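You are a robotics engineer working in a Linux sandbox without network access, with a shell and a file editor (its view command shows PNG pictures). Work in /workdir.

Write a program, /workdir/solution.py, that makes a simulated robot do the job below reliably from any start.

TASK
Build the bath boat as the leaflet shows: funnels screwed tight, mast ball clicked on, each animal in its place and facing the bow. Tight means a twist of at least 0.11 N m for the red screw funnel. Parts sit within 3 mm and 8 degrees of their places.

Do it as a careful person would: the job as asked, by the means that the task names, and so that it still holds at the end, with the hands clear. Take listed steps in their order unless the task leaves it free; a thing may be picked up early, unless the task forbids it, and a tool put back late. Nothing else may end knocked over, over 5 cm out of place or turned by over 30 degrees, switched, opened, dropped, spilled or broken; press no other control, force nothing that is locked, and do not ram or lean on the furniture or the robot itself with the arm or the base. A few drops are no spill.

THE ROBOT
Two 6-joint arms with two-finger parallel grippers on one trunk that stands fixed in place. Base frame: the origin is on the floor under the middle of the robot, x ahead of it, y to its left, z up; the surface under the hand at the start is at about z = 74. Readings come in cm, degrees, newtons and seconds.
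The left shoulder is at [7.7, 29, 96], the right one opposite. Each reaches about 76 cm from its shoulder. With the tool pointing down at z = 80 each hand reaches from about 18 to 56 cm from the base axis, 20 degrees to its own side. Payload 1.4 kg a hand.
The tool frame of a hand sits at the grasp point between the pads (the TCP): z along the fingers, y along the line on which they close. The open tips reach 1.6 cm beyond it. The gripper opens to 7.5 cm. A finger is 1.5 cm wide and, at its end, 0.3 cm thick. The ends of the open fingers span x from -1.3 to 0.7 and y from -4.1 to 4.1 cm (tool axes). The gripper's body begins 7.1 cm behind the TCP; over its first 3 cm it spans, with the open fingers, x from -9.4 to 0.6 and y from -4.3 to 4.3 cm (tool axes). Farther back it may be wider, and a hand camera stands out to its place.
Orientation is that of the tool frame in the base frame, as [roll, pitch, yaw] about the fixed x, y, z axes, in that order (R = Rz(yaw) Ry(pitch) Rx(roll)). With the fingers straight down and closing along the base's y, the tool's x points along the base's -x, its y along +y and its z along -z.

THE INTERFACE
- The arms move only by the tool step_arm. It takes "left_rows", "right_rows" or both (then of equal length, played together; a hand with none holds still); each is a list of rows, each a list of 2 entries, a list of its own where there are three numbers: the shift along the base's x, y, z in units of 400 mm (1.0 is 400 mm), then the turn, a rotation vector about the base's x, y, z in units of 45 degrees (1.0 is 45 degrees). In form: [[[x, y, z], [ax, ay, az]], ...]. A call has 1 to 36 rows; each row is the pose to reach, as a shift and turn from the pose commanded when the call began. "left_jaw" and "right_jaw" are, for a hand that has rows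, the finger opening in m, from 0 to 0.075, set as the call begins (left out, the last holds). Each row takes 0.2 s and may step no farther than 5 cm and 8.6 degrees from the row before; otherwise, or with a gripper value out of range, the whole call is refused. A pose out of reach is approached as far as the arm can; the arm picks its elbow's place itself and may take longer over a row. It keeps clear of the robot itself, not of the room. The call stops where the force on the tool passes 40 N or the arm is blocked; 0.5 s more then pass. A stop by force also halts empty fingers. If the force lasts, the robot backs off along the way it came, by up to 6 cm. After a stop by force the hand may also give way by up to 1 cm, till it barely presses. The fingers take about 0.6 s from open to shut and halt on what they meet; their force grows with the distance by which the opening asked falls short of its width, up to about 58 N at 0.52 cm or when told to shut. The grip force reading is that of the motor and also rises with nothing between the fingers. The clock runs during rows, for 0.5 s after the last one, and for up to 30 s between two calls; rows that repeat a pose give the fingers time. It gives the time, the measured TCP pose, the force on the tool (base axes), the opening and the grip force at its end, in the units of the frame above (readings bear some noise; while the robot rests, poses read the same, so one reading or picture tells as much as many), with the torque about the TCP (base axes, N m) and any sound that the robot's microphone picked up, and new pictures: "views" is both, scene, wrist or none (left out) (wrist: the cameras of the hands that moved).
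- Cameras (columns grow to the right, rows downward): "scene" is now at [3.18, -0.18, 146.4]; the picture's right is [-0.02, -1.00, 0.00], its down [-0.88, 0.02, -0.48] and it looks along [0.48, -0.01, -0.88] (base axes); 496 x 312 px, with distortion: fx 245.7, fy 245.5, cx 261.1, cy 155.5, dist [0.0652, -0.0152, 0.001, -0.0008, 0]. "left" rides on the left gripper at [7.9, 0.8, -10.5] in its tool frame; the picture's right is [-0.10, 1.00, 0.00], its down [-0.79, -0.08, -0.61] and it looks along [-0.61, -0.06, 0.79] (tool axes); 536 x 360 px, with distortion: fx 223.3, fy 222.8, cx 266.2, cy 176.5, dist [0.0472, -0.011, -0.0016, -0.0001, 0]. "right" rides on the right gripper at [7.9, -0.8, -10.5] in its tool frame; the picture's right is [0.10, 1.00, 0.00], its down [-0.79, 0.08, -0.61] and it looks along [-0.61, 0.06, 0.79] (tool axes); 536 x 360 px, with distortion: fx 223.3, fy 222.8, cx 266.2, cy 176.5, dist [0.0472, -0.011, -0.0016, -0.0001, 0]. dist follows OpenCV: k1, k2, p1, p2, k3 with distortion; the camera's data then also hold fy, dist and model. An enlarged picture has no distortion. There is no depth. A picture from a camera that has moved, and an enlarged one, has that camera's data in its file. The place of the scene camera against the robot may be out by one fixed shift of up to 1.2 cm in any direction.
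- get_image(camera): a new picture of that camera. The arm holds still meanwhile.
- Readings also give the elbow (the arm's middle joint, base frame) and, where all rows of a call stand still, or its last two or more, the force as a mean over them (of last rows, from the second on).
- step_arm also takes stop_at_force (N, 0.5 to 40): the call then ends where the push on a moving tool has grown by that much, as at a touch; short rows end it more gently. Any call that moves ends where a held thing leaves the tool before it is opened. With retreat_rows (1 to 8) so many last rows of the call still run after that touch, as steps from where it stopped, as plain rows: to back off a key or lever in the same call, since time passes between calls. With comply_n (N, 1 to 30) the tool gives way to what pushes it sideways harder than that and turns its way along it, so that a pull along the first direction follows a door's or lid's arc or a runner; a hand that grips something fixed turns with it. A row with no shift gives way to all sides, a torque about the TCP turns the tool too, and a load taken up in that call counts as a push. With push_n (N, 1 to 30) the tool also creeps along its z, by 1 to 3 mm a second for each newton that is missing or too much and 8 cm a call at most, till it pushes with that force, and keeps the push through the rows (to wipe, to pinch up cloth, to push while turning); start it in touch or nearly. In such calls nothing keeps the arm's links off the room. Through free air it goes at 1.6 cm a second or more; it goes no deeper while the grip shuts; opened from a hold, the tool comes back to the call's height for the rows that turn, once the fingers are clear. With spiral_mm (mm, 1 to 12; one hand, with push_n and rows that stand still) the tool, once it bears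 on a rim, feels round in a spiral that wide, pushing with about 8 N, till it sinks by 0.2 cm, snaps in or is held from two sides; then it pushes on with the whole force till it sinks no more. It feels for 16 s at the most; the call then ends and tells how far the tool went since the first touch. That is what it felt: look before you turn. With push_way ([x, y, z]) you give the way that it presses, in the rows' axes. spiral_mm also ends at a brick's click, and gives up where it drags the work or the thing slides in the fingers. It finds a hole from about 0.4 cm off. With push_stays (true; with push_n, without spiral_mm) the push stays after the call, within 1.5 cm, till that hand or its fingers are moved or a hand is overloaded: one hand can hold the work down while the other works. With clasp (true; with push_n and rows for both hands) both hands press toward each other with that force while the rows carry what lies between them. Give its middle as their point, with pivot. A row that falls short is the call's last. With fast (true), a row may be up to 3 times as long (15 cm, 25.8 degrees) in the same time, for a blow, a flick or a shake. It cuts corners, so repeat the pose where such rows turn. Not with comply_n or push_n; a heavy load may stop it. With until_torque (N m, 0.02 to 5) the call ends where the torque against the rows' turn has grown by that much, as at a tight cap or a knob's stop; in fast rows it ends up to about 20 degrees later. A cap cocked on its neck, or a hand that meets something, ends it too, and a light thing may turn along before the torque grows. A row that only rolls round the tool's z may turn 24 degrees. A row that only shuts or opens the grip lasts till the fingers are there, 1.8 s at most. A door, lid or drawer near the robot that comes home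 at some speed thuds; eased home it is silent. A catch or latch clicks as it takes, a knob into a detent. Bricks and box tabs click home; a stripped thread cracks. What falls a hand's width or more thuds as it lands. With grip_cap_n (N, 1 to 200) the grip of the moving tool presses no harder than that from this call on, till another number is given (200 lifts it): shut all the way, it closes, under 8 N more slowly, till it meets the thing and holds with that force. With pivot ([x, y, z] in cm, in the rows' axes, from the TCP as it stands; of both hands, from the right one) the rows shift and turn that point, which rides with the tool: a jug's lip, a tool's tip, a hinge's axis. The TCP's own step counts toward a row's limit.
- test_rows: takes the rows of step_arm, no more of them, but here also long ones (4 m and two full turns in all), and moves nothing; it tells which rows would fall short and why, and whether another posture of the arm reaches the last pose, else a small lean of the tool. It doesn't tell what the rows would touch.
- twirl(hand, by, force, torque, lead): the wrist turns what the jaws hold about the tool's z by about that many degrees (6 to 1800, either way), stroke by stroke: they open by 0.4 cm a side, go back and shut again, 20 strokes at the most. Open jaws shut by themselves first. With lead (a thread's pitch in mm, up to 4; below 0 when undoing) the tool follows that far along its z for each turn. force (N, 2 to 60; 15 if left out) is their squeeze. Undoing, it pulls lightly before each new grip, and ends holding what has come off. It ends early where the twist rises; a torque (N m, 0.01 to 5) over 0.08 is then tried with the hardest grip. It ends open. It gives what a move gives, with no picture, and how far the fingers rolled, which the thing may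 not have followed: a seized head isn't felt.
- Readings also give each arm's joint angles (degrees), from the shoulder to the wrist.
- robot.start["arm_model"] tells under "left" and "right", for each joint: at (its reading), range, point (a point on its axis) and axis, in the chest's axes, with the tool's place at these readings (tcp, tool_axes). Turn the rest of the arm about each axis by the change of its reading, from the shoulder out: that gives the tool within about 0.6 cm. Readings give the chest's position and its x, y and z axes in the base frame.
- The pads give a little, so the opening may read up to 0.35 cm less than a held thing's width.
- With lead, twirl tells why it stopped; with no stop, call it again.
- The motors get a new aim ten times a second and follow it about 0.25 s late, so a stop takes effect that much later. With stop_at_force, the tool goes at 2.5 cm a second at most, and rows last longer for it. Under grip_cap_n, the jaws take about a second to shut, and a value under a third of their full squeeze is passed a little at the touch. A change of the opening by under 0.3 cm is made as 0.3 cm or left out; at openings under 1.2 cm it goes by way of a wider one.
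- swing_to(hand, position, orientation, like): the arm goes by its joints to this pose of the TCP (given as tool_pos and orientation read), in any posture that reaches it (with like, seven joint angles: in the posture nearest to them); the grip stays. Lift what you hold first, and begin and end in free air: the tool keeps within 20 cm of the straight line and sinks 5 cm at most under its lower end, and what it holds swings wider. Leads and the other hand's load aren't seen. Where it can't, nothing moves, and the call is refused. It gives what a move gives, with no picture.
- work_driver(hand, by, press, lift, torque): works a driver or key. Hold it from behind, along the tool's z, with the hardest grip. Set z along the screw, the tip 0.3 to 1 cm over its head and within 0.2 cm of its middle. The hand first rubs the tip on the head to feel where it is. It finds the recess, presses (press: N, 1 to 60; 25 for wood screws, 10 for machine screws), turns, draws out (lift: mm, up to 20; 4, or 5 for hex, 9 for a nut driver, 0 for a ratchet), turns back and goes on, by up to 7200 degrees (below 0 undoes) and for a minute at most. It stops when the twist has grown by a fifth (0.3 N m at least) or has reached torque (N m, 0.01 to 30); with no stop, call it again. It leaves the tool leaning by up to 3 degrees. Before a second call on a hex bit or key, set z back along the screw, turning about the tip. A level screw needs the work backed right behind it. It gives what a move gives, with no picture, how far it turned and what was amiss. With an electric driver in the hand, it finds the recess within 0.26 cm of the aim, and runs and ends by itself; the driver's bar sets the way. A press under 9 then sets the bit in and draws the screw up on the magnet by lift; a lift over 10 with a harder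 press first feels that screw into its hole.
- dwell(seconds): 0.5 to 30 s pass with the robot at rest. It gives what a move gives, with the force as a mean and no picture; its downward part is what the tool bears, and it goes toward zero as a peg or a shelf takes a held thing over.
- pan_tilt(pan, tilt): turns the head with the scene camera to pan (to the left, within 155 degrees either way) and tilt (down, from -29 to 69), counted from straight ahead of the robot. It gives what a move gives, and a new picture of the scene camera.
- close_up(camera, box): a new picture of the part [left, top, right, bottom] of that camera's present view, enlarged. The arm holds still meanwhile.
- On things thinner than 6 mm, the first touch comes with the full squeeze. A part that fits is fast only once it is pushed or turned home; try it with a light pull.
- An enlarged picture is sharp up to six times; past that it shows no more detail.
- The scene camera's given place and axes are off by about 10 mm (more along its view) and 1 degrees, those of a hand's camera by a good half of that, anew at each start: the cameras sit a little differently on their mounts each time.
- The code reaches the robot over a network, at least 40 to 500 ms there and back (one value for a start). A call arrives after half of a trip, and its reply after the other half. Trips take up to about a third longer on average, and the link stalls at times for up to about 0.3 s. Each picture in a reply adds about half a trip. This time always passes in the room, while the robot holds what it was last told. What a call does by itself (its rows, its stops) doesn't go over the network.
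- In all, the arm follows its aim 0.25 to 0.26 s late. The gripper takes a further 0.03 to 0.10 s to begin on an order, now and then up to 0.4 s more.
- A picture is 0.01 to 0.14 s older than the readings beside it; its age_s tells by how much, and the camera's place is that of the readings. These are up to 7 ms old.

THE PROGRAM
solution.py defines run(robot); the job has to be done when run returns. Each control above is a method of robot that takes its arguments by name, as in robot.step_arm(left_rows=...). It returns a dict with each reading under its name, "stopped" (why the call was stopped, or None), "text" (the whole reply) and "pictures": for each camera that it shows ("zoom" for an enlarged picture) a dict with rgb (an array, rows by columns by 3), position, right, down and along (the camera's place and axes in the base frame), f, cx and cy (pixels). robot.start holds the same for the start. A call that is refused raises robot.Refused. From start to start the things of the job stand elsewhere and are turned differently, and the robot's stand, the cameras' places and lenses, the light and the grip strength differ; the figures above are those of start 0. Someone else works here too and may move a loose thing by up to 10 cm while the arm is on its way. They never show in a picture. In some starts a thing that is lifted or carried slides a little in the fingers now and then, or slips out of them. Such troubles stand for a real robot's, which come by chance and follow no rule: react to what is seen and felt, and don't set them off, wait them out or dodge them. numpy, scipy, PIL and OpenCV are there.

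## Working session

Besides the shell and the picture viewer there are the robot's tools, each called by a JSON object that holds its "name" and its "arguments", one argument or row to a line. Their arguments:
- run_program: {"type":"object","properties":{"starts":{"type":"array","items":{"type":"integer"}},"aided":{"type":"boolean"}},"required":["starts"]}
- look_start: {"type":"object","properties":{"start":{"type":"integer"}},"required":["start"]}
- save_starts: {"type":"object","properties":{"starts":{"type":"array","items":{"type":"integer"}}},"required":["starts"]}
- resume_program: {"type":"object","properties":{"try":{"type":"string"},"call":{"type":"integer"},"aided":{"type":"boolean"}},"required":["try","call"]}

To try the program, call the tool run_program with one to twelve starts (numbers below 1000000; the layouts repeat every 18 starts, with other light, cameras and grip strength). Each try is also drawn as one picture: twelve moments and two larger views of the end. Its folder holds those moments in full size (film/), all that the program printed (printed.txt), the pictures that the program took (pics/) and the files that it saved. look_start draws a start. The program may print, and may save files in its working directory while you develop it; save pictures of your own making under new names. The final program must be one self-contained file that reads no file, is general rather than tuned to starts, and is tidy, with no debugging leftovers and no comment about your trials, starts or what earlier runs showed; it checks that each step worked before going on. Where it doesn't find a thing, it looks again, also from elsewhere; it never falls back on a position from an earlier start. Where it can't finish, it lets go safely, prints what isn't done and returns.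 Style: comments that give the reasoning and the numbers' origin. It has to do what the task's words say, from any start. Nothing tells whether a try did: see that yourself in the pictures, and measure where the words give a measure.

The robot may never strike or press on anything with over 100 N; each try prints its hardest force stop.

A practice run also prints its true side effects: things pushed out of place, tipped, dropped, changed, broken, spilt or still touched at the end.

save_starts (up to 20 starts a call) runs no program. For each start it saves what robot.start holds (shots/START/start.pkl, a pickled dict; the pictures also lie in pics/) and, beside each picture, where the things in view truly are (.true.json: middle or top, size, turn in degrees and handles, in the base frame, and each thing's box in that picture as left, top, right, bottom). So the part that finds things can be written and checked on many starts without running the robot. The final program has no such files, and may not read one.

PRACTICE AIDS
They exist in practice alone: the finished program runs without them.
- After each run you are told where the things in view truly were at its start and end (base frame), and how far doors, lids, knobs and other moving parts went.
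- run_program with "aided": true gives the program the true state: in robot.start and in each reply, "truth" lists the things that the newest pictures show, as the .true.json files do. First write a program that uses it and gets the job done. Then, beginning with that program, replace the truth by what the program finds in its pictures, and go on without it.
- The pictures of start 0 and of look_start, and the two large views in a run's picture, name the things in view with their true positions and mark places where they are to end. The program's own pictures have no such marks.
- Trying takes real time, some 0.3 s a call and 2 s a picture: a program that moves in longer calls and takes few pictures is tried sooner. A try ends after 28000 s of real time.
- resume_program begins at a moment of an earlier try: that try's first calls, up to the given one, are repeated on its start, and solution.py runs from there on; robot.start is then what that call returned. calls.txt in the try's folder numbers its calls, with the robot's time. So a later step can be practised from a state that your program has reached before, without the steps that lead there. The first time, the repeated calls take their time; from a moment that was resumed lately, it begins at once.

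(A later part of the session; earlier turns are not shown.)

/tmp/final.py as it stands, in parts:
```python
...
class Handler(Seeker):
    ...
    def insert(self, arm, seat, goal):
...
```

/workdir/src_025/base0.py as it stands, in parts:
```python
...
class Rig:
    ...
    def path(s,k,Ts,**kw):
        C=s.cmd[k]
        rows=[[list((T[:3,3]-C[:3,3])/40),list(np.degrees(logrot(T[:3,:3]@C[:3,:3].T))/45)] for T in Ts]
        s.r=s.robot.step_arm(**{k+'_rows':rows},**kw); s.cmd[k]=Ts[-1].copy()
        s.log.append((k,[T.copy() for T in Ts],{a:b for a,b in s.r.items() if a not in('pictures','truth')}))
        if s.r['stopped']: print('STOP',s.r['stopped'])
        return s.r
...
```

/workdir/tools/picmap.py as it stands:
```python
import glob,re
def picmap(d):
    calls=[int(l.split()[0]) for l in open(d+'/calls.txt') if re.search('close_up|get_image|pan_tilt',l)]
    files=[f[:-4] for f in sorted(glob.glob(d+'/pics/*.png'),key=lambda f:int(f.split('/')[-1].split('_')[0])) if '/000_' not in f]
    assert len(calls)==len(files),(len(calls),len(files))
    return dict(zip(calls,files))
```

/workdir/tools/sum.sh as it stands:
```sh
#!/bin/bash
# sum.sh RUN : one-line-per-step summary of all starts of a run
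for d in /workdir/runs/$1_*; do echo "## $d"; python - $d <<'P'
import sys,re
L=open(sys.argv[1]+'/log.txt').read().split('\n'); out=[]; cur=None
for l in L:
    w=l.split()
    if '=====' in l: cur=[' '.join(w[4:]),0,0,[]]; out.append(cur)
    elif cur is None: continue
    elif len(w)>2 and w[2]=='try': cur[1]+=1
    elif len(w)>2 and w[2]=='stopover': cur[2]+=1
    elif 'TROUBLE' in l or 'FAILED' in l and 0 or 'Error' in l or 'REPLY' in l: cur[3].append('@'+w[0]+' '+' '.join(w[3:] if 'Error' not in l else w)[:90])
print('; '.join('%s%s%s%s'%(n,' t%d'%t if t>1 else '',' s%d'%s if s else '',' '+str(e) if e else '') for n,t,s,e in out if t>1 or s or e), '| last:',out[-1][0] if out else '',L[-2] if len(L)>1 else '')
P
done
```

{"name": "run_program", "arguments": {
  "starts": [81,82,83,84,85,86,87,88,89,90,91,92]
}}

```text
start 81: the program ran to its end; ended at 1065 s after 562 calls; force stops 0; side effects: none; picture: runs/038_start81/film.png
truly, at the start (base frame, cm): blue boat hull middle [53.8, -16.2, 80.1], turned -90.0 degrees; steel ballast bar middle [34.9, 6.5, 74.8], turned -162.0 degrees; red paddle wheel middle [49.4, 8.1, 76.1], turned 105.0 degrees; cream boat deck middle [37.0, -14.8, 75.4], turned -88.0 degrees; white boat cabin middle [45.6, 25.2, 76.0], turned -104.0 degrees; green cabin roof middle [36.3, 18.3, 74.5], turned 97.0 degrees; brown boat mast middle [42.2, -52.1, 80.3], turned -76.0 degrees; striped lifebuoy middle [60.2, -61.1, 74.6], turned -62.0 degrees; striped lifebuoy middle [47.8, -43.6, 74.6], turned -2.0 degrees; yellow pennant middle [59.0, -39.7, 75.5], turned 80.0 degrees; giraffe body middle [40.9, -35.2, 77.4], turned -103.0 degrees; giraffe head middle [67.7, -9.1, 75.8], turned 48.0 degrees; lion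 body middle [47.8, -51.2, 76.3], turned 176.0 degrees; lion head middle [66.3, -24.5, 75.8], turned 80.0 degrees; fox body middle [45.1, -60.0, 76.3], turned 24.0 degrees; fox head middle [55.0, -45.7, 75.7], turned 9.0 degrees
truly, at the end (base frame, cm): blue boat hull middle [34.8, -14.3, 80.1], turned -90.0 degrees; red paddle wheel middle [34.8, 0.3, 77.3], turned 90.0 degrees; cream boat deck middle [34.7, -16.5, 79.9], turned -90.0 degrees; white boat cabin middle [34.9, -9.1, 81.9], turned 90.0 degrees; green cabin roof middle [34.8, -9.1, 84.4], turned 90.0 degrees; brown boat mast middle [42.2, -52.1, 80.3], turned -76.0 degrees; striped lifebuoy middle [60.2, -61.1, 74.6], turned -62.0 degrees; striped lifebuoy middle [47.8, -43.6, 74.6], turned -2.0 degrees; yellow pennant middle [59.0, -39.7, 75.5], turned 80.0 degrees; giraffe body middle [40.9, -35.2, 77.4], turned -103.0 degrees; giraffe head middle [67.7, -9.1, 75.8], turned 48.0 degrees; lion body middle [47.8, -51.2, 76.3], turned 176.0 degrees; lion head middle [66.3, -24.5, 75.8], turned 80.0 degrees; fox body middle [45.1, -60.0, 76.3], turned 24.0 degrees; fox head middle [55.0, -45.7, 75.7], turned 9.0 degrees; red screw funnel middle [68.4, 1.9, 75.8], turned 155.0 degrees
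FAILED ['funnel'] the funnel isn't where it was

start 82: the program ran to its end; ended at 2372 s after 1356 calls; force stops 0; side effects: none; picture: runs/038_start82/film.png
truly, at the start (base frame, cm): blue boat hull middle [64.3, -9.7, 80.1], turned 21.0 degrees; steel ballast bar middle [59.3, 29.6, 74.8], turned -169.0 degrees; red paddle wheel middle [41.4, 30.6, 76.1], turned 85.0 degrees; cream boat deck middle [32.9, -0.5, 75.4], turned -85.0 degrees; white boat cabin middle [48.5, 7.7, 76.0], turned -159.0 degrees; green cabin roof middle [51.3, 19.4, 74.5], turned -1.0 degrees; brown boat mast middle [41.7, -45.7, 80.3], turned -127.0 degrees; striped lifebuoy middle [34.7, -21.9, 74.6], turned 31.0 degrees; striped lifebuoy middle [34.7, -43.6, 74.6], turned -17.0 degrees; yellow pennant middle [67.3, -36.6, 75.5], turned 90.0 degrees; giraffe body middle [41.1, -27.1, 77.4], turned 123.0 degrees; giraffe head middle [26.1, -25.1, 75.8], turned 17.0 degrees; lion body middle [56.0, -30.8, 76.3], turned 77.0 degrees; lion head middle [41.3, -21.3, 75.8], turned 66.0 degrees; fox body middle [48.8, -27.6, 76.3], turned -75.0 degrees; fox head middle [55.5, -38.0, 75.7], turned -138.0 degrees
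truly, at the end (base frame, cm): blue boat hull middle [34.2, 0.6, 80.1], turned -100.0 degrees; red paddle wheel middle [36.7, 14.9, 77.3], turned -100.0 degrees; cream boat deck middle [33.8, -1.7, 79.9], turned -100.0 degrees; white boat cabin middle [35.2, 5.8, 81.9], turned -100.0 degrees; green cabin roof middle [35.2, 5.7, 84.4], turned -100.0 degrees; brown boat mast middle [33.0, -6.4, 85.2], turned -74.0 degrees; striped lifebuoy middle [32.8, -6.4, 82.3], turned 65.0 degrees; striped lifebuoy middle [32.8, -6.3, 81.1], turned -44.0 degrees; yellow pennant middle [33.1, -5.1, 88.9], turned -99.0 degrees; giraffe body middle [32.2, -11.3, 82.3], turned 80.0 degrees; giraffe head middle [32.1, -11.6, 86.7], turned -100.0 degrees; lion body middle [31.0, -1.3, 81.2], turned -10.0 degrees; lion head middle [31.0, -1.4, 84.5], turned -100.0 degrees; fox body middle [36.6, -2.3, 81.2], turned 170.0 degrees; fox head middle [36.6, -2.8, 84.4], turned -99.0 degrees; red screw funnel middle [35.6, 8.4, 86.7], turned 49.0 degrees
BUILT

start 83: the program ran to its end; ended at 2360 s after 1412 calls; force stops 0; side effects: none; picture: runs/038_start83/film.png
truly, at the start (base frame, cm): blue boat hull middle [66.9, -10.2, 80.1], turned -21.0 degrees; steel ballast bar middle [56.1, 7.7, 74.8], turned 67.0 degrees; red paddle wheel middle [33.9, 24.3, 76.1], turned 51.0 degrees; cream boat deck middle [41.4, -7.2, 75.4], turned -91.0 degrees; white boat cabin middle [52.4, 34.9, 76.0], turned -166.0 degrees; green cabin roof middle [47.4, 16.3, 74.5], turned -20.0 degrees; brown boat mast middle [51.0, -48.0, 80.3], turned -129.0 degrees; striped lifebuoy middle [40.9, -25.9, 74.6], turned -2.0 degrees; striped lifebuoy middle [40.4, -33.2, 74.6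], turned -24.0 degrees; yellow pennant middle [62.6, -45.8, 75.5], turned -37.0 degrees; giraffe body middle [57.9, -33.0, 77.4], turned -88.0 degrees; giraffe head middle [35.7, -51.1, 75.8], turned -49.0 degrees; lion body middle [37.4, -42.2, 76.3], turned -79.0 degrees; lion head middle [71.3, -26.7, 75.8], turned 98.0 degrees; fox body middle [50.8, -31.9, 76.3], turned -145.0 degrees; fox head middle [67.2, -33.6, 75.7], turned -57.0 degrees
truly, at the end (base frame, cm): blue boat hull middle [35.0, -8.5, 80.1], turned -93.0 degrees; red paddle wheel middle [35.8, 6.0, 77.3], turned -93.0 degrees; cream boat deck middle [34.9, -10.7, 79.9], turned -93.0 degrees; white boat cabin middle [35.4, -3.3, 81.9], turned 86.0 degrees; green cabin roof middle [35.4, -3.3, 84.4], turned -93.0 degrees; brown boat mast middle [34.7, -15.5, 85.2], turned -21.0 degrees; striped lifebuoy middle [34.6, -15.6, 82.3], turned -32.0 degrees; striped lifebuoy middle [34.8, -15.6, 81.1], turned -57.0 degrees; yellow pennant middle [34.7, -14.1, 88.9], turned -91.0 degrees; giraffe body middle [34.4, -20.4, 82.3], turned -3.0 degrees; giraffe head middle [34.3, -20.7, 86.7], turned -93.0 degrees; lion body middle [32.1, -10.6, 81.2], turned 177.0 degrees; lion head middle [32.1, -10.7, 84.5], turned -93.0 degrees; fox body middle [37.7, -10.9, 81.2], turned -93.0 degrees; fox head middle [37.7, -11.4, 84.4], turned -93.0 degrees; red screw funnel middle [35.5, -0.6, 86.7], turned 36.0 degrees
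BUILT

start 84: the program ran to its end; ended at 2552 s after 1451 calls; force stops 0; side effects: none; picture: runs/038_start84/film.png
truly, at the start (base frame, cm): blue boat hull middle [66.4, -3.4, 80.1], turned 16.0 degrees; steel ballast bar middle [51.3, 12.4, 74.8], turned -159.0 degrees; red paddle wheel middle [42.7, 24.7, 76.1], turned -79.0 degrees; cream boat deck middle [38.5, -1.6, 75.4], turned -92.0 degrees; white boat cabin middle [61.6, 20.0, 76.0], turned -9.0 degrees; green cabin roof middle [42.6, 38.8, 74.5], turned 8.0 degrees; brown boat mast middle [44.5, -33.3, 80.3], turned -71.0 degrees; striped lifebuoy middle [48.7, -21.7, 74.6], turned 142.0 degrees; striped lifebuoy middle [53.2, -34.4, 74.6], turned 96.0 degrees; yellow pennant middle [51.0, -41.4, 75.5], turned 52.0 degrees; giraffe body middle [37.8, -33.8, 77.4], turned -84.0 degrees; giraffe head middle [67.9, -36.2, 75.8], turned -56.0 degrees; lion body middle [39.4, -26.2, 76.3], turned -48.0 degrees; lion head middle [60.3, -39.9, 75.8], turned -57.0 degrees; fox body middle [51.5, -48.0, 76.3], turned -21.0 degrees; fox head middle [60.9, -19.7, 75.7], turned 70.0 degrees
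truly, at the end (base frame, cm): blue boat hull middle [36.7, -1.0, 80.1], turned -97.0 degrees; red paddle wheel middle [38.4, 13.4, 77.3], turned -97.0 degrees; cream boat deck middle [36.3, -3.2, 79.9], turned -97.0 degrees; white boat cabin middle [37.2, 4.2, 81.9], turned -97.0 degrees; green cabin roof middle [37.3, 4.2, 84.4], turned -97.0 degrees; brown boat mast middle [35.7, -8.0, 85.2], turned -33.0 degrees; striped lifebuoy middle [35.7, -8.0, 81.1], turned 108.0 degrees; striped lifebuoy middle [35.9, -8.0, 82.3], turned -32.0 degrees; yellow pennant middle [35.8, -6.6, 88.9], turned -94.0 degrees; giraffe body middle [35.3, -12.9, 82.3], turned -96.0 degrees; giraffe head middle [35.2, -13.3, 86.7], turned -94.0 degrees; lion body middle [33.6, -3.1, 81.2], turned 174.0 degrees; lion head middle [33.6, -3.2, 84.5], turned -96.0 degrees; fox body middle [39.1, -3.7, 81.2], turned 83.0 degrees; fox head middle [39.1, -4.2, 84.4], turned -97.0 degrees; red screw funnel middle [37.6, 6.9, 86.7], turned 152.0 degrees
BUILT

start 85: the program ran to its end; ended at 2385 s after 1420 calls; force stops 0; side effects: none; picture: runs/038_start85/film.png
truly, at the start (base frame, cm): blue boat hull middle [52.2, 3.7, 80.1], turned -87.0 degrees; steel ballast bar middle [37.3, 26.8, 74.8], turned -27.0 degrees; red paddle wheel middle [35.7, 35.7, 76.1], turned 179.0 degrees; cream boat deck middle [34.0, 4.5, 75.4], turned -100.0 degrees; white boat cabin middle [55.2, 31.2, 76.0], turned -94.0 degrees; green cabin roof middle [40.4, 53.4, 74.5], turned -163.0 degrees; brown boat mast middle [38.8, -34.1, 80.3], turned -91.0 degrees; striped lifebuoy middle [51.3, -20.5, 74.6], turned 78.0 degrees; striped lifebuoy middle [30.7, -23.1, 74.6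], turned 178.0 degrees; yellow pennant middle [28.6, -38.9, 75.5], turned 5.0 degrees; giraffe body middle [30.0, -33.4, 77.4], turned 82.0 degrees; giraffe head middle [41.4, -17.7, 75.8], turned 11.0 degrees; lion body middle [71.3, -3.5, 76.3], turned -99.0 degrees; lion head middle [62.6, -28.4, 75.8], turned -5.0 degrees; fox body middle [40.6, -39.3, 76.3], turned 41.0 degrees; fox head middle [41.7, -27.9, 75.7], turned -128.0 degrees
truly, at the end (base frame, cm): blue boat hull middle [35.0, 0.9, 80.1], turned -89.0 degrees; red paddle wheel middle [35.0, 15.4, 77.3], turned 91.0 degrees; cream boat deck middle [35.0, -1.4, 79.9], turned -89.0 degrees; white boat cabin middle [35.0, 6.1, 81.9], turned 91.0 degrees; green cabin roof middle [35.0, 6.1, 84.4], turned 91.0 degrees; brown boat mast middle [35.1, -6.2, 85.2], turned -41.0 degrees; striped lifebuoy middle [35.1, -6.1, 82.3], turned -11.0 degrees; striped lifebuoy middle [35.1, -6.1, 81.1], turned 135.0 degrees; yellow pennant middle [35.1, -4.8, 88.9], turned -90.0 degrees; giraffe body middle [35.1, -11.1, 82.3], turned 91.0 degrees; giraffe head middle [35.2, -11.5, 86.7], turned -89.0 degrees; lion body middle [32.2, -1.5, 81.2], turned 91.0 degrees; lion head middle [32.3, -1.6, 84.5], turned -89.0 degrees; fox body middle [37.8, -1.5, 81.2], turned 1.0 degrees; fox head middle [37.9, -2.0, 84.4], turned -89.0 degrees; red screw funnel middle [35.0, 3.4, 86.7], turned 79.0 degrees
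BUILT

start 86: the program ran to its end; ended at 3047 s after 1571 calls; force stops 0; side effects: none; picture: runs/038_start86/film.png
truly, at the start (base frame, cm): blue boat hull middle [58.7, 4.9, 80.1], turned -94.0 degrees; steel ballast bar middle [48.9, 37.7, 74.8], turned -88.0 degrees; red paddle wheel middle [40.1, 35.6, 76.1], turned 144.0 degrees; cream boat deck middle [42.8, 6.1, 75.4], turned -88.0 degrees; white boat cabin middle [68.8, 29.4, 76.0], turned -144.0 degrees; green cabin roof middle [40.2, 51.0, 74.5], turned 28.0 degrees; brown boat mast middle [38.8, -20.3, 80.3], turned -110.0 degrees; striped lifebuoy middle [31.8, -19.2, 74.6], turned 2.0 degrees; striped lifebuoy middle [54.1, -17.6, 74.6], turned 82.0 degrees; yellow pennant middle [36.4, -28.7, 75.5], turned 57.0 degrees; giraffe body middle [56.0, -42.3, 77.4], turned 51.0 degrees; giraffe head middle [56.8, -26.0, 75.8], turned 102.0 degrees; lion body middle [45.2, -18.4, 76.3], turned -163.0 degrees; lion head middle [34.1, -12.4, 75.8], turned 17.0 degrees; fox body middle [51.7, -34.6, 76.3], turned -98.0 degrees; fox head middle [61.7, -33.2, 75.7], turned -124.0 degrees
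truly, at the end (base frame, cm): blue boat hull middle [39.2, 3.2, 80.1], turned -91.0 degrees; red paddle wheel middle [39.2, 17.7, 77.3], turned 89.0 degrees; cream boat deck middle [39.2, 0.9, 79.9], turned -90.0 degrees; white boat cabin middle [39.3, 8.4, 81.9], turned 89.0 degrees; green cabin roof middle [39.2, 8.4, 84.4], turned -91.0 degrees; brown boat mast middle [39.2, -3.9, 85.2], turned -102.0 degrees; striped lifebuoy middle [39.1, -3.8, 81.1], turned -69.0 degrees; striped lifebuoy middle [39.1, -4.0, 82.3], turned 101.0 degrees; yellow pennant middle [39.3, -2.5, 88.9], turned -95.0 degrees; giraffe body middle [39.2, -8.8, 82.3], turned -90.0 degrees; giraffe head middle [39.2, -9.2, 86.7], turned -90.0 degrees; lion body middle [36.5, 0.9, 81.2], turned 180.0 degrees; lion head middle [36.5, 0.8, 84.5], turned -90.0 degrees; fox body middle [42.0, 0.8, 81.2], turned 180.0 degrees; fox head middle [41.9, 0.3, 84.4], turned -90.0 degrees; red screw funnel middle [39.2, 5.8, 86.7], turned 72.0 degrees
BUILT

start 87: the program ran to its end; ended at 2448 s after 1479 calls; force stops 0; side effects: none; picture: runs/038_start87/film.png
truly, at the start (base frame, cm): blue boat hull middle [53.8, 7.4, 80.1], turned -89.0 degrees; steel ballast bar middle [49.3, 47.1, 74.8], turned 123.0 degrees; red paddle wheel middle [36.1, 26.4, 76.1], turned 164.0 degrees; cream boat deck middle [38.6, 5.0, 75.4], turned -85.0 degrees; white boat cabin middle [64.5, 31.4, 76.0], turned 25.0 degrees; green cabin roof middle [49.3, 29.4, 74.5], turned -167.0 degrees; brown boat mast middle [40.0, -33.1, 80.3], turned -120.0 degrees; striped lifebuoy middle [69.7, 2.2, 74.6], turned 120.0 degrees; striped lifebuoy middle [43.6, -18.9, 74.6], turned 41.0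 degrees; yellow pennant middle [67.3, -26.3, 75.5], turned 134.0 degrees; giraffe body middle [46.6, -25.3, 77.4], turned 90.0 degrees; giraffe head middle [57.1, -30.4, 75.8], turned -52.0 degrees; lion body middle [33.0, -29.7, 76.3], turned 13.0 degrees; lion head middle [33.5, -13.8, 75.8], turned -142.0 degrees; fox body middle [64.8, -15.2, 76.3], turned -10.0 degrees; fox head middle [65.0, 16.2, 75.7], turned 61.0 degrees
truly, at the end (base frame, cm): blue boat hull middle [36.8, 4.8, 80.1], turned -95.0 degrees; red paddle wheel middle [37.9, 19.4, 77.3], turned 85.0 degrees; cream boat deck middle [36.6, 2.7, 79.9], turned -95.0 degrees; white boat cabin middle [37.2, 10.0, 81.9], turned -95.0 degrees; green cabin roof middle [37.2, 10.1, 84.4], turned 85.0 degrees; brown boat mast middle [36.1, -2.1, 85.2], turned -84.0 degrees; striped lifebuoy middle [36.2, -2.2, 82.3], turned -111.0 degrees; striped lifebuoy middle [36.1, -1.9, 81.1], turned -38.0 degrees; yellow pennant middle [36.3, -0.7, 88.9], turned -97.0 degrees; giraffe body middle [35.8, -7.1, 82.3], turned -5.0 degrees; giraffe head middle [35.7, -7.5, 86.7], turned -95.0 degrees; lion body middle [33.8, 2.8, 81.2], turned -95.0 degrees; lion head middle [33.8, 2.7, 84.5], turned -94.0 degrees; fox body middle [39.4, 2.3, 81.2], turned -94.0 degrees; fox head middle [39.4, 1.9, 84.4], turned -94.0 degrees; red screw funnel middle [37.5, 12.8, 86.7], turned 162.0 degrees
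BUILT

start 88: the program ran to its end; ended at 2407 s after 1332 calls; force stops 0; side effects: none; picture: runs/038_start88/film.png
truly, at the start (base frame, cm): blue boat hull middle [54.1, -5.2, 80.1], turned -90.0 degrees; steel ballast bar middle [35.4, 19.3, 74.8], turned 38.0 degrees; red paddle wheel middle [40.8, 35.2, 76.1], turned -158.0 degrees; cream boat deck middle [38.4, -3.0, 75.4], turned 97.0 degrees; white boat cabin middle [57.1, 25.5, 76.0], turned -111.0 degrees; green cabin roof middle [47.5, 20.6, 74.5], turned 82.0 degrees; brown boat mast middle [48.1, -40.6, 80.3], turned -117.0 degrees; striped lifebuoy middle [49.2, -26.9, 74.6], turned 74.0 degrees; striped lifebuoy middle [57.2, -48.7, 74.6], turned 29.0 degrees; yellow pennant middle [42.0, -26.1, 75.5], turned 120.0 degrees; giraffe body middle [42.3, -31.8, 77.4], turned 173.0 degrees; giraffe head middle [35.2, -43.3, 75.8], turned -109.0 degrees; lion body middle [66.7, -28.6, 76.3], turned 37.0 degrees; lion head middle [67.5, -21.4, 75.8], turned 36.0 degrees; fox body middle [48.7, -49.7, 76.3], turned 148.0 degrees; fox head middle [58.4, -26.3, 75.7], turned 118.0 degrees
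truly, at the end (base frame, cm): blue boat hull middle [34.5, -1.6, 80.1], turned -88.0 degrees; red paddle wheel middle [34.0, 13.0, 77.3], turned 92.0 degrees; cream boat deck middle [34.5, -3.8, 79.9], turned -88.0 degrees; white boat cabin middle [34.3, 3.7, 81.9], turned -88.0 degrees; green cabin roof middle [34.4, 3.7, 84.4], turned 92.0 degrees; brown boat mast middle [34.7, -8.6, 85.2], turned -69.0 degrees; striped lifebuoy middle [34.5, -8.4, 81.1], turned 58.0 degrees; striped lifebuoy middle [34.6, -8.6, 82.3], turned 124.0 degrees; yellow pennant middle [34.7, -7.2, 88.9], turned -88.0 degrees; giraffe body middle [34.9, -13.5, 82.3], turned 92.0 degrees; giraffe head middle [35.0, -13.9, 86.7], turned -88.0 degrees; lion body middle [31.8, -4.1, 81.2], turned -177.0 degrees; lion head middle [31.8, -4.2, 84.5], turned -87.0 degrees; fox body middle [37.4, -3.8, 81.2], turned -88.0 degrees; fox head middle [37.4, -4.3, 84.4], turned -88.0 degrees; red screw funnel middle [34.2, 6.4, 86.7], turned -93.0 degrees
BUILT

start 89: the program ran to its end; ended at 2179 s after 1321 calls; force stops 0; side effects: none; picture: runs/038_start89/film.png
truly, at the start (base frame, cm): blue boat hull middle [55.3, -5.2, 80.1], turned -98.0 degrees; steel ballast bar middle [37.0, 23.7, 74.8], turned 107.0 degrees; red paddle wheel middle [47.4, 40.6, 76.1], turned 56.0 degrees; cream boat deck middle [36.3, -4.8, 75.4], turned -85.0 degrees; white boat cabin middle [54.5, 19.7, 76.0], turned 35.0 degrees; green cabin roof middle [43.9, 20.5, 74.5], turned -90.0 degrees; brown boat mast middle [45.4, -45.2, 80.3], turned -79.0 degrees; striped lifebuoy middle [30.5, -38.2, 74.6], turned 164.0 degrees; striped lifebuoy middle [54.7, -55.6, 74.6], turned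 97.0 degrees; yellow pennant middle [38.1, -24.4, 75.5], turned 159.0 degrees; giraffe body middle [51.1, -41.5, 77.4], turned -37.0 degrees; giraffe head middle [56.5, -29.1, 75.8], turned -123.0 degrees; lion body middle [45.1, -52.0, 76.3], turned 139.0 degrees; lion head middle [38.1, -41.4, 75.8], turned 23.0 degrees; fox body middle [73.1, -35.0, 76.3], turned 179.0 degrees; fox head middle [76.2, -23.2, 75.7], turned -119.0 degrees
truly, at the end (base frame, cm): blue boat hull middle [34.8, 0.0, 80.1], turned -98.0 degrees; red paddle wheel middle [37.0, 14.4, 77.3], turned -98.0 degrees; cream boat deck middle [34.6, -2.2, 79.9], turned -98.0 degrees; white boat cabin middle [35.5, 5.2, 81.9], turned -98.0 degrees; green cabin roof middle [35.6, 5.1, 84.4], turned -98.0 degrees; brown boat mast middle [33.9, -7.0, 85.2], turned -27.0 degrees; striped lifebuoy middle [33.7, -6.9, 81.1], turned 141.0 degrees; striped lifebuoy middle [33.9, -6.9, 82.3], turned -37.0 degrees; yellow pennant middle [34.2, -5.7, 88.9], turned -100.0 degrees; giraffe body middle [33.2, -11.8, 82.3], turned -98.0 degrees; giraffe head middle [33.1, -12.3, 86.7], turned -98.0 degrees; lion body middle [31.8, -2.0, 81.2], turned -98.0 degrees; lion head middle [31.7, -2.1, 84.5], turned -99.0 degrees; fox body middle [37.4, -2.8, 81.2], turned 173.0 degrees; fox head middle [37.3, -3.3, 84.4], turned -96.0 degrees; red screw funnel middle [35.9, 7.9, 86.7], turned 82.0 degrees
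BUILT

start 90: the program ran to its end; ended at 2360 s after 1383 calls; force stops 0; side effects: none; picture: runs/038_start90/film.png
truly, at the start (base frame, cm): blue boat hull middle [51.8, -2.7, 80.1], turned -97.0 degrees; steel ballast bar middle [49.9, 30.5, 74.8], turned -75.0 degrees; red paddle wheel middle [24.3, 23.5, 76.1], turned 135.0 degrees; cream boat deck middle [28.9, -2.5, 75.4], turned 102.0 degrees; white boat cabin middle [48.1, 40.9, 76.0], turned 56.0 degrees; green cabin roof middle [36.1, 32.1, 74.5], turned -123.0 degrees; brown boat mast middle [43.3, -48.2, 80.3], turned -65.0 degrees; striped lifebuoy middle [33.2, -48.1, 74.6], turned 124.0 degrees; striped lifebuoy middle [39.0, -42.7, 74.6], turned 176.0 degrees; yellow pennant middle [49.4, -34.1, 75.5], turned -26.0 degrees; giraffe body middle [49.1, -25.3, 77.4], turned -117.0 degrees; giraffe head middle [23.9, -24.6, 75.8], turned -31.0 degrees; lion body middle [33.7, -29.8, 76.3], turned -132.0 degrees; lion head middle [22.2, -31.6, 75.8], turned -106.0 degrees; fox body middle [45.3, -41.5, 76.3], turned -164.0 degrees; fox head middle [66.9, -38.8, 75.7], turned 4.0 degrees
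truly, at the end (base frame, cm): blue boat hull middle [34.4, -0.8, 80.1], turned -99.0 degrees; red paddle wheel middle [36.7, 13.6, 77.3], turned -99.0 degrees; cream boat deck middle [34.0, -2.9, 79.9], turned -99.0 degrees; white boat cabin middle [35.3, 4.5, 81.9], turned -100.0 degrees; green cabin roof middle [35.3, 4.3, 84.4], turned 80.0 degrees; brown boat mast middle [33.2, -7.7, 85.2], turned 0.0 degrees; striped lifebuoy middle [33.1, -7.7, 81.1], turned 113.0 degrees; striped lifebuoy middle [33.2, -7.8, 82.3], turned 110.0 degrees; yellow pennant middle [33.4, -6.3, 88.9], turned -99.0 degrees; giraffe body middle [32.5, -12.5, 82.3], turned 171.0 degrees; giraffe head middle [32.4, -12.8, 86.7], turned -100.0 degrees; lion body middle [31.3, -2.6, 81.2], turned 81.0 degrees; lion head middle [31.3, -2.7, 84.5], turned -99.0 degrees; fox body middle [36.8, -3.5, 81.2], turned -99.0 degrees; fox head middle [36.7, -4.1, 84.4], turned -99.0 degrees; red screw funnel middle [35.7, 7.1, 86.7], turned 36.0 degrees
BUILT

start 91: the program ran to its end; ended at 2433 s after 1429 calls; force stops 0; side effects: none; picture: runs/038_start91/film.png
truly, at the start (base frame, cm): blue boat hull middle [64.5, -5.6, 80.1], turned 11.0 degrees; steel ballast bar middle [60.0, 19.1, 74.8], turned 126.0 degrees; red paddle wheel middle [49.1, 41.6, 76.1], turned 153.0 degrees; cream boat deck middle [35.4, -7.0, 75.4], turned -91.0 degrees; white boat cabin middle [37.1, 18.9, 76.0], turned -28.0 degrees; green cabin roof middle [50.2, 23.2, 74.5], turned -130.0 degrees; brown boat mast middle [32.4, -33.8, 80.3], turned -82.0 degrees; striped lifebuoy middle [36.1, -44.2, 74.6], turned 106.0 degrees; yellow pennant middle [51.4, -24.5, 75.5], turned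 179.0 degrees; giraffe body middle [54.4, -32.5, 77.4], turned -3.0 degrees; giraffe head middle [47.2, -49.6, 75.8], turned -119.0 degrees; lion body middle [71.9, -22.8, 76.3], turned -42.0 degrees; lion head middle [44.1, -39.5, 75.8], turned -35.0 degrees; fox body middle [44.5, -25.1, 76.3], turned -58.0 degrees; fox head middle [51.6, 11.4, 75.7], turned 6.0 degrees; red screw funnel middle [45.5, 7.9, 75.8], turned -110.0 degrees
truly, at the end (base frame, cm): blue boat hull middle [34.0, -4.0, 80.1], turned -91.0 degrees; red paddle wheel middle [34.2, 10.6, 77.3], turned 89.0 degrees; cream boat deck middle [33.9, -6.1, 79.9], turned -91.0 degrees; white boat cabin middle [34.1, 1.3, 81.9], turned -91.0 degrees; green cabin roof middle [34.1, 1.3, 84.4], turned 89.0 degrees; brown boat mast middle [33.8, -11.0, 85.2], turned -55.0 degrees; striped lifebuoy middle [33.8, -11.0, 81.1], turned 84.0 degrees; striped lifebuoy middle [33.9, -10.8, 82.3], turned 145.0 degrees; yellow pennant middle [33.9, -9.6, 88.9], turned -95.0 degrees; giraffe body middle [33.8, -15.9, 82.3], turned -1.0 degrees; giraffe head middle [33.8, -16.3, 86.7], turned -91.0 degrees; lion body middle [31.1, -6.2, 81.2], turned -91.0 degrees; lion head middle [31.1, -6.3, 84.5], turned -91.0 degrees; fox body middle [36.7, -6.4, 81.2], turned -91.0 degrees; fox head middle [36.7, -6.9, 84.4], turned -90.0 degrees; red screw funnel middle [34.0, -1.4, 86.7], turned -54.0 degrees
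BUILT

start 92: the program ran to its end; ended at 2332 s after 1391 calls; force stops 0; side effects: none; picture: runs/038_start92/film.png
truly, at the start (base frame, cm): blue boat hull middle [51.8, -6.9, 80.1], turned -94.0 degrees; steel ballast bar middle [27.6, 24.1, 74.8], turned -97.0 degrees; red paddle wheel middle [54.2, 29.1, 76.1], turned -40.0 degrees; cream boat deck middle [35.4, -5.9, 75.4], turned -82.0 degrees; white boat cabin middle [33.8, 32.5, 76.0], turned -16.0 degrees; green cabin roof middle [37.1, 21.5, 74.5], turned 35.0 degrees; brown boat mast middle [39.4, -37.2, 80.3], turned -83.0 degrees; striped lifebuoy middle [38.8, -43.4, 74.6], turned 113.0 degrees; striped lifebuoy middle [66.0, -27.5, 74.6], turned -107.0 degrees; yellow pennant middle [37.1, -31.1, 75.5], turned -140.0 degrees; giraffe body middle [45.5, -45.0, 77.4], turned -128.0 degrees; giraffe head middle [48.1, -57.9, 75.8], turned 165.0 degrees; lion body middle [48.4, -28.3, 76.3], turned 144.0 degrees; lion head middle [68.5, -35.1, 75.8], turned 3.0 degrees; fox body middle [51.2, -34.5, 76.3], turned 91.0 degrees; fox head middle [28.6, -41.1, 75.7], turned 52.0 degrees
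truly, at the end (base frame, cm): blue boat hull middle [35.3, -0.6, 80.1], turned -95.0 degrees; red paddle wheel middle [36.7, 13.8, 77.3], turned -95.0 degrees; cream boat deck middle [35.2, -2.9, 79.9], turned -95.0 degrees; white boat cabin middle [35.7, 4.6, 81.9], turned -95.0 degrees; green cabin roof middle [35.8, 4.6, 84.4], turned -95.0 degrees; brown boat mast middle [34.8, -7.7, 85.2], turned -21.0 degrees; striped lifebuoy middle [34.7, -7.7, 81.1], turned 156.0 degrees; striped lifebuoy middle [34.9, -7.6, 82.3], turned -79.0 degrees; yellow pennant middle [34.9, -6.4, 88.9], turned -95.0 degrees; giraffe body middle [34.3, -12.6, 82.3], turned 175.0 degrees; giraffe head middle [34.3, -13.0, 86.7], turned -94.0 degrees; lion body middle [32.4, -2.7, 81.2], turned -5.0 degrees; lion head middle [32.4, -2.9, 84.5], turned -96.0 degrees; fox body middle [37.9, -3.3, 81.2], turned -5.0 degrees; fox head middle [37.9, -3.8, 84.4], turned -95.0 degrees; red screw funnel middle [35.5, 1.9, 86.7], turned 72.0 degrees
BUILT
```

```bash
cd /workdir; tools/sum.sh 038 | cut -c1-700; sed -n '/=====.* 7 funnel/,$p' runs/038_start81/log.txt | cut -c1-230 | head -70
```

```text
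## /workdir/runs/038_start81
ballast t5; deck t3; funnel ["@409 the funnel isn't where it was", "@419 the funnel isn't where it was", "@440 the funnel isn't where it was", "@460 the funnel isn't where it was", "@480 the funnel isn't where it was", "@499 the funnel isn't where it was", "@519 the funnel isn't where it was", "@538 the funnel isn't where it was", "@561 the funnel isn't where it was"] | last: funnel  562 1065 end, real 907 s
## /workdir/runs/038_start82
hull s1 ["@174 the fingers don't get round the hull"]; ballast t4 s1; cabin ["@384 the cabin isn't where it was"]; pennant s1; ball ['@1074 heard: snap'] | last: end 1356 2372 end, real 2651 s
## /workdir/runs/038_start83
ballast t6; ball ["@964 the ball isn't in the fingers", '@1017 heard: snap']; giraffe body t2; lion body t2 s1; fox body t3; lion head s1; fox head s1 | last: end 1412 2359 end, real 2670 s
## /workdir/runs/038_start84
hull s1; ballast t2; cabin s1 ["@328 the cabin isn't where it was"]; ball ['@1003 heard: snap']; lion body s1; giraffe head s1; lion head s1; fox head t10 ["@1353 the fox head isn't in the fingers"] | last: end 1451 2552 end, real 2901 s
## /workdir/runs/038_start85
ballast t5 ["@213 the ballast isn't where it was"]; funnel s1 ["@437 the funnel isn't in the fingers"]; ball ['@1072 heard: snap']; lion body s1; lion head s1 | last: end 1420 2385 end, real 2673 s
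## /workdir/runs/038_start86
hull ["@149 the deck isn't where it was"]; ballast t4; buoy ['@866 the right arm stopped short (stopped in row 16 (right hand): the held thing left the tool;']; ball t14 ["@1061 the ball doesn't find its place", '@1094 heard: snap']; lion head s1; fox head t15 s2 ["@1467 the fox head doesn't find its place"] | last: end 1571 3047 end, real 3469 s
## /workdir/runs/038_start87
ballast t4; funnel t2; funnel t2; buoy s1; ball t13 ["@1070 the ball doesn't find its place", '@1097 heard: snap']; lion body s1; fox body t2 s1; lion head s1 | last: end 1479 2448 end, real 2808 s
## /workdir/runs/038_start88
wheel ["@212 the wheel isn't to be seen"]; ball t2 ['@992 heard: snap']; lion body t2 s1; lion head s1 | last: end 1332 2406 end, real 2670 s
## /workdir/runs/038_start89
ballast t4; ball t3 ['@974 heard: snap']; fox body s1; lion head t2; fox head s1 | last: end 1321 2179 end, real 2442 s
## /workdir/runs/038_start90
ballast t10; ball t2 ['@999 heard: snap']; lion body s1; lion head t2 s1; fox head t3 s1 | last: end 1383 2360 end, real 2691 s
## /workdir/runs/038_start91
ballast s1; buoy s1; ball t13 s1 ["@1030 the ball doesn't find its place", '@1079 heard: snap']; lion body s1; lion head t2 s1 | last: end 1429 2433 end, real 2754 s
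## /workdir/runs/038_start92
buoy t2 ["@890 the buoy doesn't go down"]; ball s1 ['@1026 heard: snap']; lion body s1; lion head s1; fox head s1 | last: end 1391 2332 end, real 2626 s
 404  692 ===== 7 funnel
 409  703 refind funnel 0.30 [ 0.32  0.02 -0.  ] [ 0. -0.  0.] 0.01
 409  703 TROUBLE the funnel isn't where it was
 412  709 survey []  MISSING ['funnel']
 413  709 survey [('funnel', array([55.7, 23. ]))] funnel 0.55 MISSING []
 419  722 refind funnel 0.31 [0.24 0.03 0.  ] [ 0. -0.  0.] 0.01
 419  722 TROUBLE the funnel isn't where it was
 422  727 survey []  MISSING ['funnel']
 423  727 survey [] funnel 0.30 MISSING ['funnel']
 424  727 lost funnel [55.75 22.97 74.  ] y0.0 l0.0 [array([55.5, 23. , 74. ])]
 427  737 inspect funnel [55.5 23.  74. ] 0.43 [56.16 22.93 74.  ] y-0.0 l0.0
 427  737 observer right -6.95 [ 32.  60.  53.   4. -17. -10.]
 433  746 inspect2 funnel 0.76 [56.   23.11 74.29] y10.5 l0.6
 433  746 inspect2 funnel 0.42 [55.94 23.14 76.87] y95.4 l179.5
 433  746 inspect2 funnel 0.17 [55.58 21.87 75.63] y-179.7 l112.9
 433  746 inspect2 funnel 0.19 [55.53 21.89 75.58] y-31.8 l111.9
 433  746 inspect2 funnel 0.18 [55.48 21.88 75.7 ] y153.1 l113.7
 433  746 inspect2 funnel 0.18 [55.52 21.88 75.61] y-9.8 l113.1
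 433  746 inspect2 funnel 0.41 [55.96 23.13 76.86] y45.5 l179.6
 433  746 inspect2 funnel 0.17 [55.51 21.84 75.62] y-26.8 l112.8
 433  746 inspect2 funnel 0.41 [55.94 23.16 76.88] y174.1 l179.5
 433  746 inspect2 funnel 0.35 [56.08 23.5  76.66] y40.5 l167.0
 433  746 inspect2 funnel 0.35 [56.07 23.48 76.68] y-68.3 l167.9
 440  769 refind funnel 0.29 [-0.09 -0.12 -0.  ] [ 0. -0.  0.] 0.57
 440  769 TROUBLE the funnel isn't where it was
 443  774 survey []  MISSING ['funnel']
 444  774 survey [] funnel 0.05 MISSING ['funnel']
 445  774 lost funnel [55.75 22.97 74.  ] y0.0 l0.0 [array([55.5, 23. , 74. ])]
 448  784 inspect funnel [55.5 23.  74. ] 0.36 [56.08 23.04 74.  ] y-0.0 l0.0
 448  784 observer right -6.28 [ 20.  59.  48.  19. -44. -27.]
 454  793 inspect2 funnel 0.70 [56.01 22.98 74.17] y-5.9 l0.2
 454  793 inspect2 funnel 0.51 [56.01 23.09 76.73] y-84.7 l179.1
 454  793 inspect2 funnel 0.42 [56.   23.   76.76] y-101.6 l179.3
 454  793 inspect2 funnel 0.40 [55.97 22.96 76.8 ] y-89.6 l179.0
 454  793 inspect2 funnel 0.40 [55.96 22.91 76.81] y-156.5 l178.9
 454  793 inspect2 funnel 0.39 [56.06 23.55 76.45] y-42.7 l167.2
 454  793 inspect2 funnel 0.40 [56.06 23.55 76.45] y175.2 l167.3
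 454  793 inspect2 funnel 0.39 [56.05 23.54 76.46] y65.9 l167.0
 454  793 inspect2 funnel 0.41 [55.97 22.97 76.78] y45.8 l179.2
 454  793 inspect2 funnel 0.41 [55.97 22.93 76.79] y0.8 l179.0
 454  793 inspect2 funnel 0.51 [55.98 22.98 76.76] y-99.2 l179.3
 460  815 refind funnel 0.28 [-0.07  0.05 -0.  ] [ 0. -0.  0.] 0.16
 460  815 TROUBLE the funnel isn't where it was
 463  820 survey []  MISSING ['funnel']
 464  820 survey [] funnel -0.20 MISSING ['funnel']
 465  820 lost funnel [55.75 22.98 74.  ] y0.0 l0.0 [array([55.5, 23. , 74. ])]
 468  830 inspect funnel [55.5 23.  74. ] 0.28 [55.97 23.01 74.  ] y0.0 l0.0
 468  830 observer right -6.58 [ 31.  47.  64.  44. -45. -55.]
 474  839 inspect2 funnel 0.67 [55.8  23.13 74.17] y-0.2 l0.3
 474  839 inspect2 funnel 0.12 [57.09 24.38 75.48] y-92.1 l87.7
 474  839 inspect2 funnel 0.38 [55.79 23.14 76.77] y-64.4 l179.6
 474  839 inspect2 funnel 0.38 [55.8  23.14 76.75] y145.9 l179.7
 474  839 inspect2 funnel 0.38 [55.83 23.14 76.73] y23.6 l179.7
 474  839 inspect2 funnel 0.38 [55.79 23.14 76.78] y-129.1 l179.8
 474  839 inspect2 funnel 0.37 [55.79 23.13 76.77] y25.7 l179.6
 474  839 inspect2 funnel 0.39 [55.8  23.12 76.76] y-135.4 l179.7
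 474  839 inspect2 funnel 0.38 [55.8  23.13 76.76] y-42.2 l179.6
 474  839 inspect2 funnel 0.38 [55.84 23.15 76.71] y81.6 l179.7
 474  839 inspect2 funnel 0.39 [55.83 23.15 76.72] y-100.2 l179.8
 480  860 refind funnel 0.28 [ 0.19 -0.1  -0.01] [ 0.2 -0.1  0.2] 0.00
 480  860 TROUBLE the funnel isn't where it was
 483  865 survey []  MISSING ['funnel']
 484  865 survey [] funnel -0.45 MISSING ['funnel']
 485  865 lost funnel [55.75 22.98 74.  ] y0.0 l0.0 [array([55.5, 23. , 74. ])]
 488  875 inspect funnel [55.5 23.  74. ] 0.24 [56.   23.03 74.  ] y-0.0 l0.0
 488  875 observer right -6.54 [ 28.  55.  40.  72. -55. -74.]
 494  886 inspect2 funnel 0.70 [55.95 23.13 74.18] y7.3 l0.1
 494  886 inspect2 funnel 0.19 [55.68 21.92 75.55] y99.7 l119.4
 494  886 inspect2 funnel 0.18 [55.75 22.15 75.34] y-85.5 l104.3
 494  886 inspect2 funnel 0.23 [55.79 22.56 74.9 ] y168.6 l86.3
```

```bash
cd /workdir && ls runs/038_start81/fits | tail -42 | tr '\n' ' '; cat tools/v.py; grep -n "survey\|funnel" runs/038_start81/log.txt | head -8 | cut -c1-300; python - <<'E'
import sys; sys.path.insert(0,'tools')
from picmap import picmap
m=picmap('runs/038_start81'); print({k:v.split('/')[-1] for k,v in m.items() if 400<k<445})
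E
```

```text
0069_mount0.57.jpg 0090_head.jpg 0184_measure.jpg 0189_measure.jpg 0194_measure.jpg 0201_locate.jpg 0218_boat.jpg 0226_measure.jpg 0231_measure.jpg 0236_measure.jpg 0241_measure.jpg 0246_measure.jpg 0251_measure.jpg 0256_measure.jpg 0261_measure.jpg 0267_locate.jpg 0290_attempt0.24.jpg 0290_attempt0.30.jpg 0290_measure.jpg 0295_measure.jpg 0300_measure.jpg 0305_measure.jpg 0310_measure.jpg 0317_locate.jpg 0342_attempt0.64.jpg 0342_attempt0.65.jpg 0342_measure.jpg 0347_measure.jpg 0352_measure.jpg 0359_locate.jpg 0381_measure.jpg 0386_measure.jpg 0391_measure.jpg 0396_measure.jpg 0403_locate.jpg 0433_inspect2.jpg 0454_inspect2.jpg 0474_inspect2.jpg 0494_inspect2.jpg 0513_inspect2.jpg 0533_inspect2.jpg 0553_inspect2.jpg # v.py RUN name1 name2 ... : stack overlay pictures into pics/a.png
import cv2,numpy as np,glob,sys
d=glob.glob('/workdir/runs/%s*'%sys.argv[1])[0] if '/' not in sys.argv[1] else sys.argv[1]
ims=[cv2.imread(sorted(glob.glob(f'{d}/fits/*{n}*')+glob.glob(f'{d}/pics/{n}*.png')+glob.glob(f'{d}/film/{n}*.png'))[-1]) for n in sys.argv[2:]]
rows=[[]]
for i in ims:
    if sum(x.shape[1] for x in rows[-1])+i.shape[1]>2200: rows.append([])
    rows[-1].append(i)
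rows=[np.hstack([np.pad(x,((0,max(y.shape[0] for y in r)-x.shape[0]),(0,0),(0,0))) for x in r]) for r in rows if r]
w=max(r.shape[1] for r in rows)
cv2.imwrite('/workdir/pics/a.png',np.vstack([np.pad(r,((0,0),(0,w-r.shape[1]),(0,0))) for r in rows]))
2:   8    9 survey [('hull', array([ 54.6, -18. ])), ('deck', array([ 37.7, -14.4]))]  MISSING []
3:   8    9 survey []  MISSING []
4:  11    9 survey []  MISSING ['wheel', 'ballast', 'cabin', 'roof', 'funnel', 'mast', 'buoy', 'pennant', 'ball', 'fox body', 'fox head', 'lion body', 'lion head', 'giraffe body', 'giraffe head', 'funnel', 'buoy']
5:  32    9 survey [] fox body 0.67 MISSING []
14:  92  159 survey []  MISSING ['wheel', 'ballast', 'cabin', 'roof', 'funnel', 'mast', 'buoy', 'pennant', 'ball', 'fox body', 'fox head', 'lion body', 'lion head', 'giraffe body', 'giraffe head', 'funnel', 'buoy']
15: 115  159 survey []  MISSING []
150: 404  692 ===== 7 funnel
151: 409  703 refind funnel 0.30 [ 0.32  0.02 -0.  ] [ 0. -0.  0.] 0.01
{401: '448_zoom', 402: '449_right', 403: '450_zoom', 405: '453_zoom', 409: '457_zoom', 411: '459_zoom', 412: '460_zoom', 413: '461_zoom', 414: '462_zoom', 415: '463_zoom', 419: '467_zoom', 421: '469_zoom', 422: '470_zoom', 423: '471_zoom', 424: '473_zoom', 427: '476_zoom', 430: '479_left', 431: '480_zoom', 432: '481_right', 433: '482_zoom', 434: '483_zoom', 435: '484_zoom', 440: '490_zoom', 442: '492_zoom', 443: '493_zoom', 444: '494_zoom'}
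```

```bash
cd /workdir && python tools/v.py runs/038_start81 457_zoom 467_zoom 476_zoom 490_zoom 0433_inspect2
```

```text
(no output)
```

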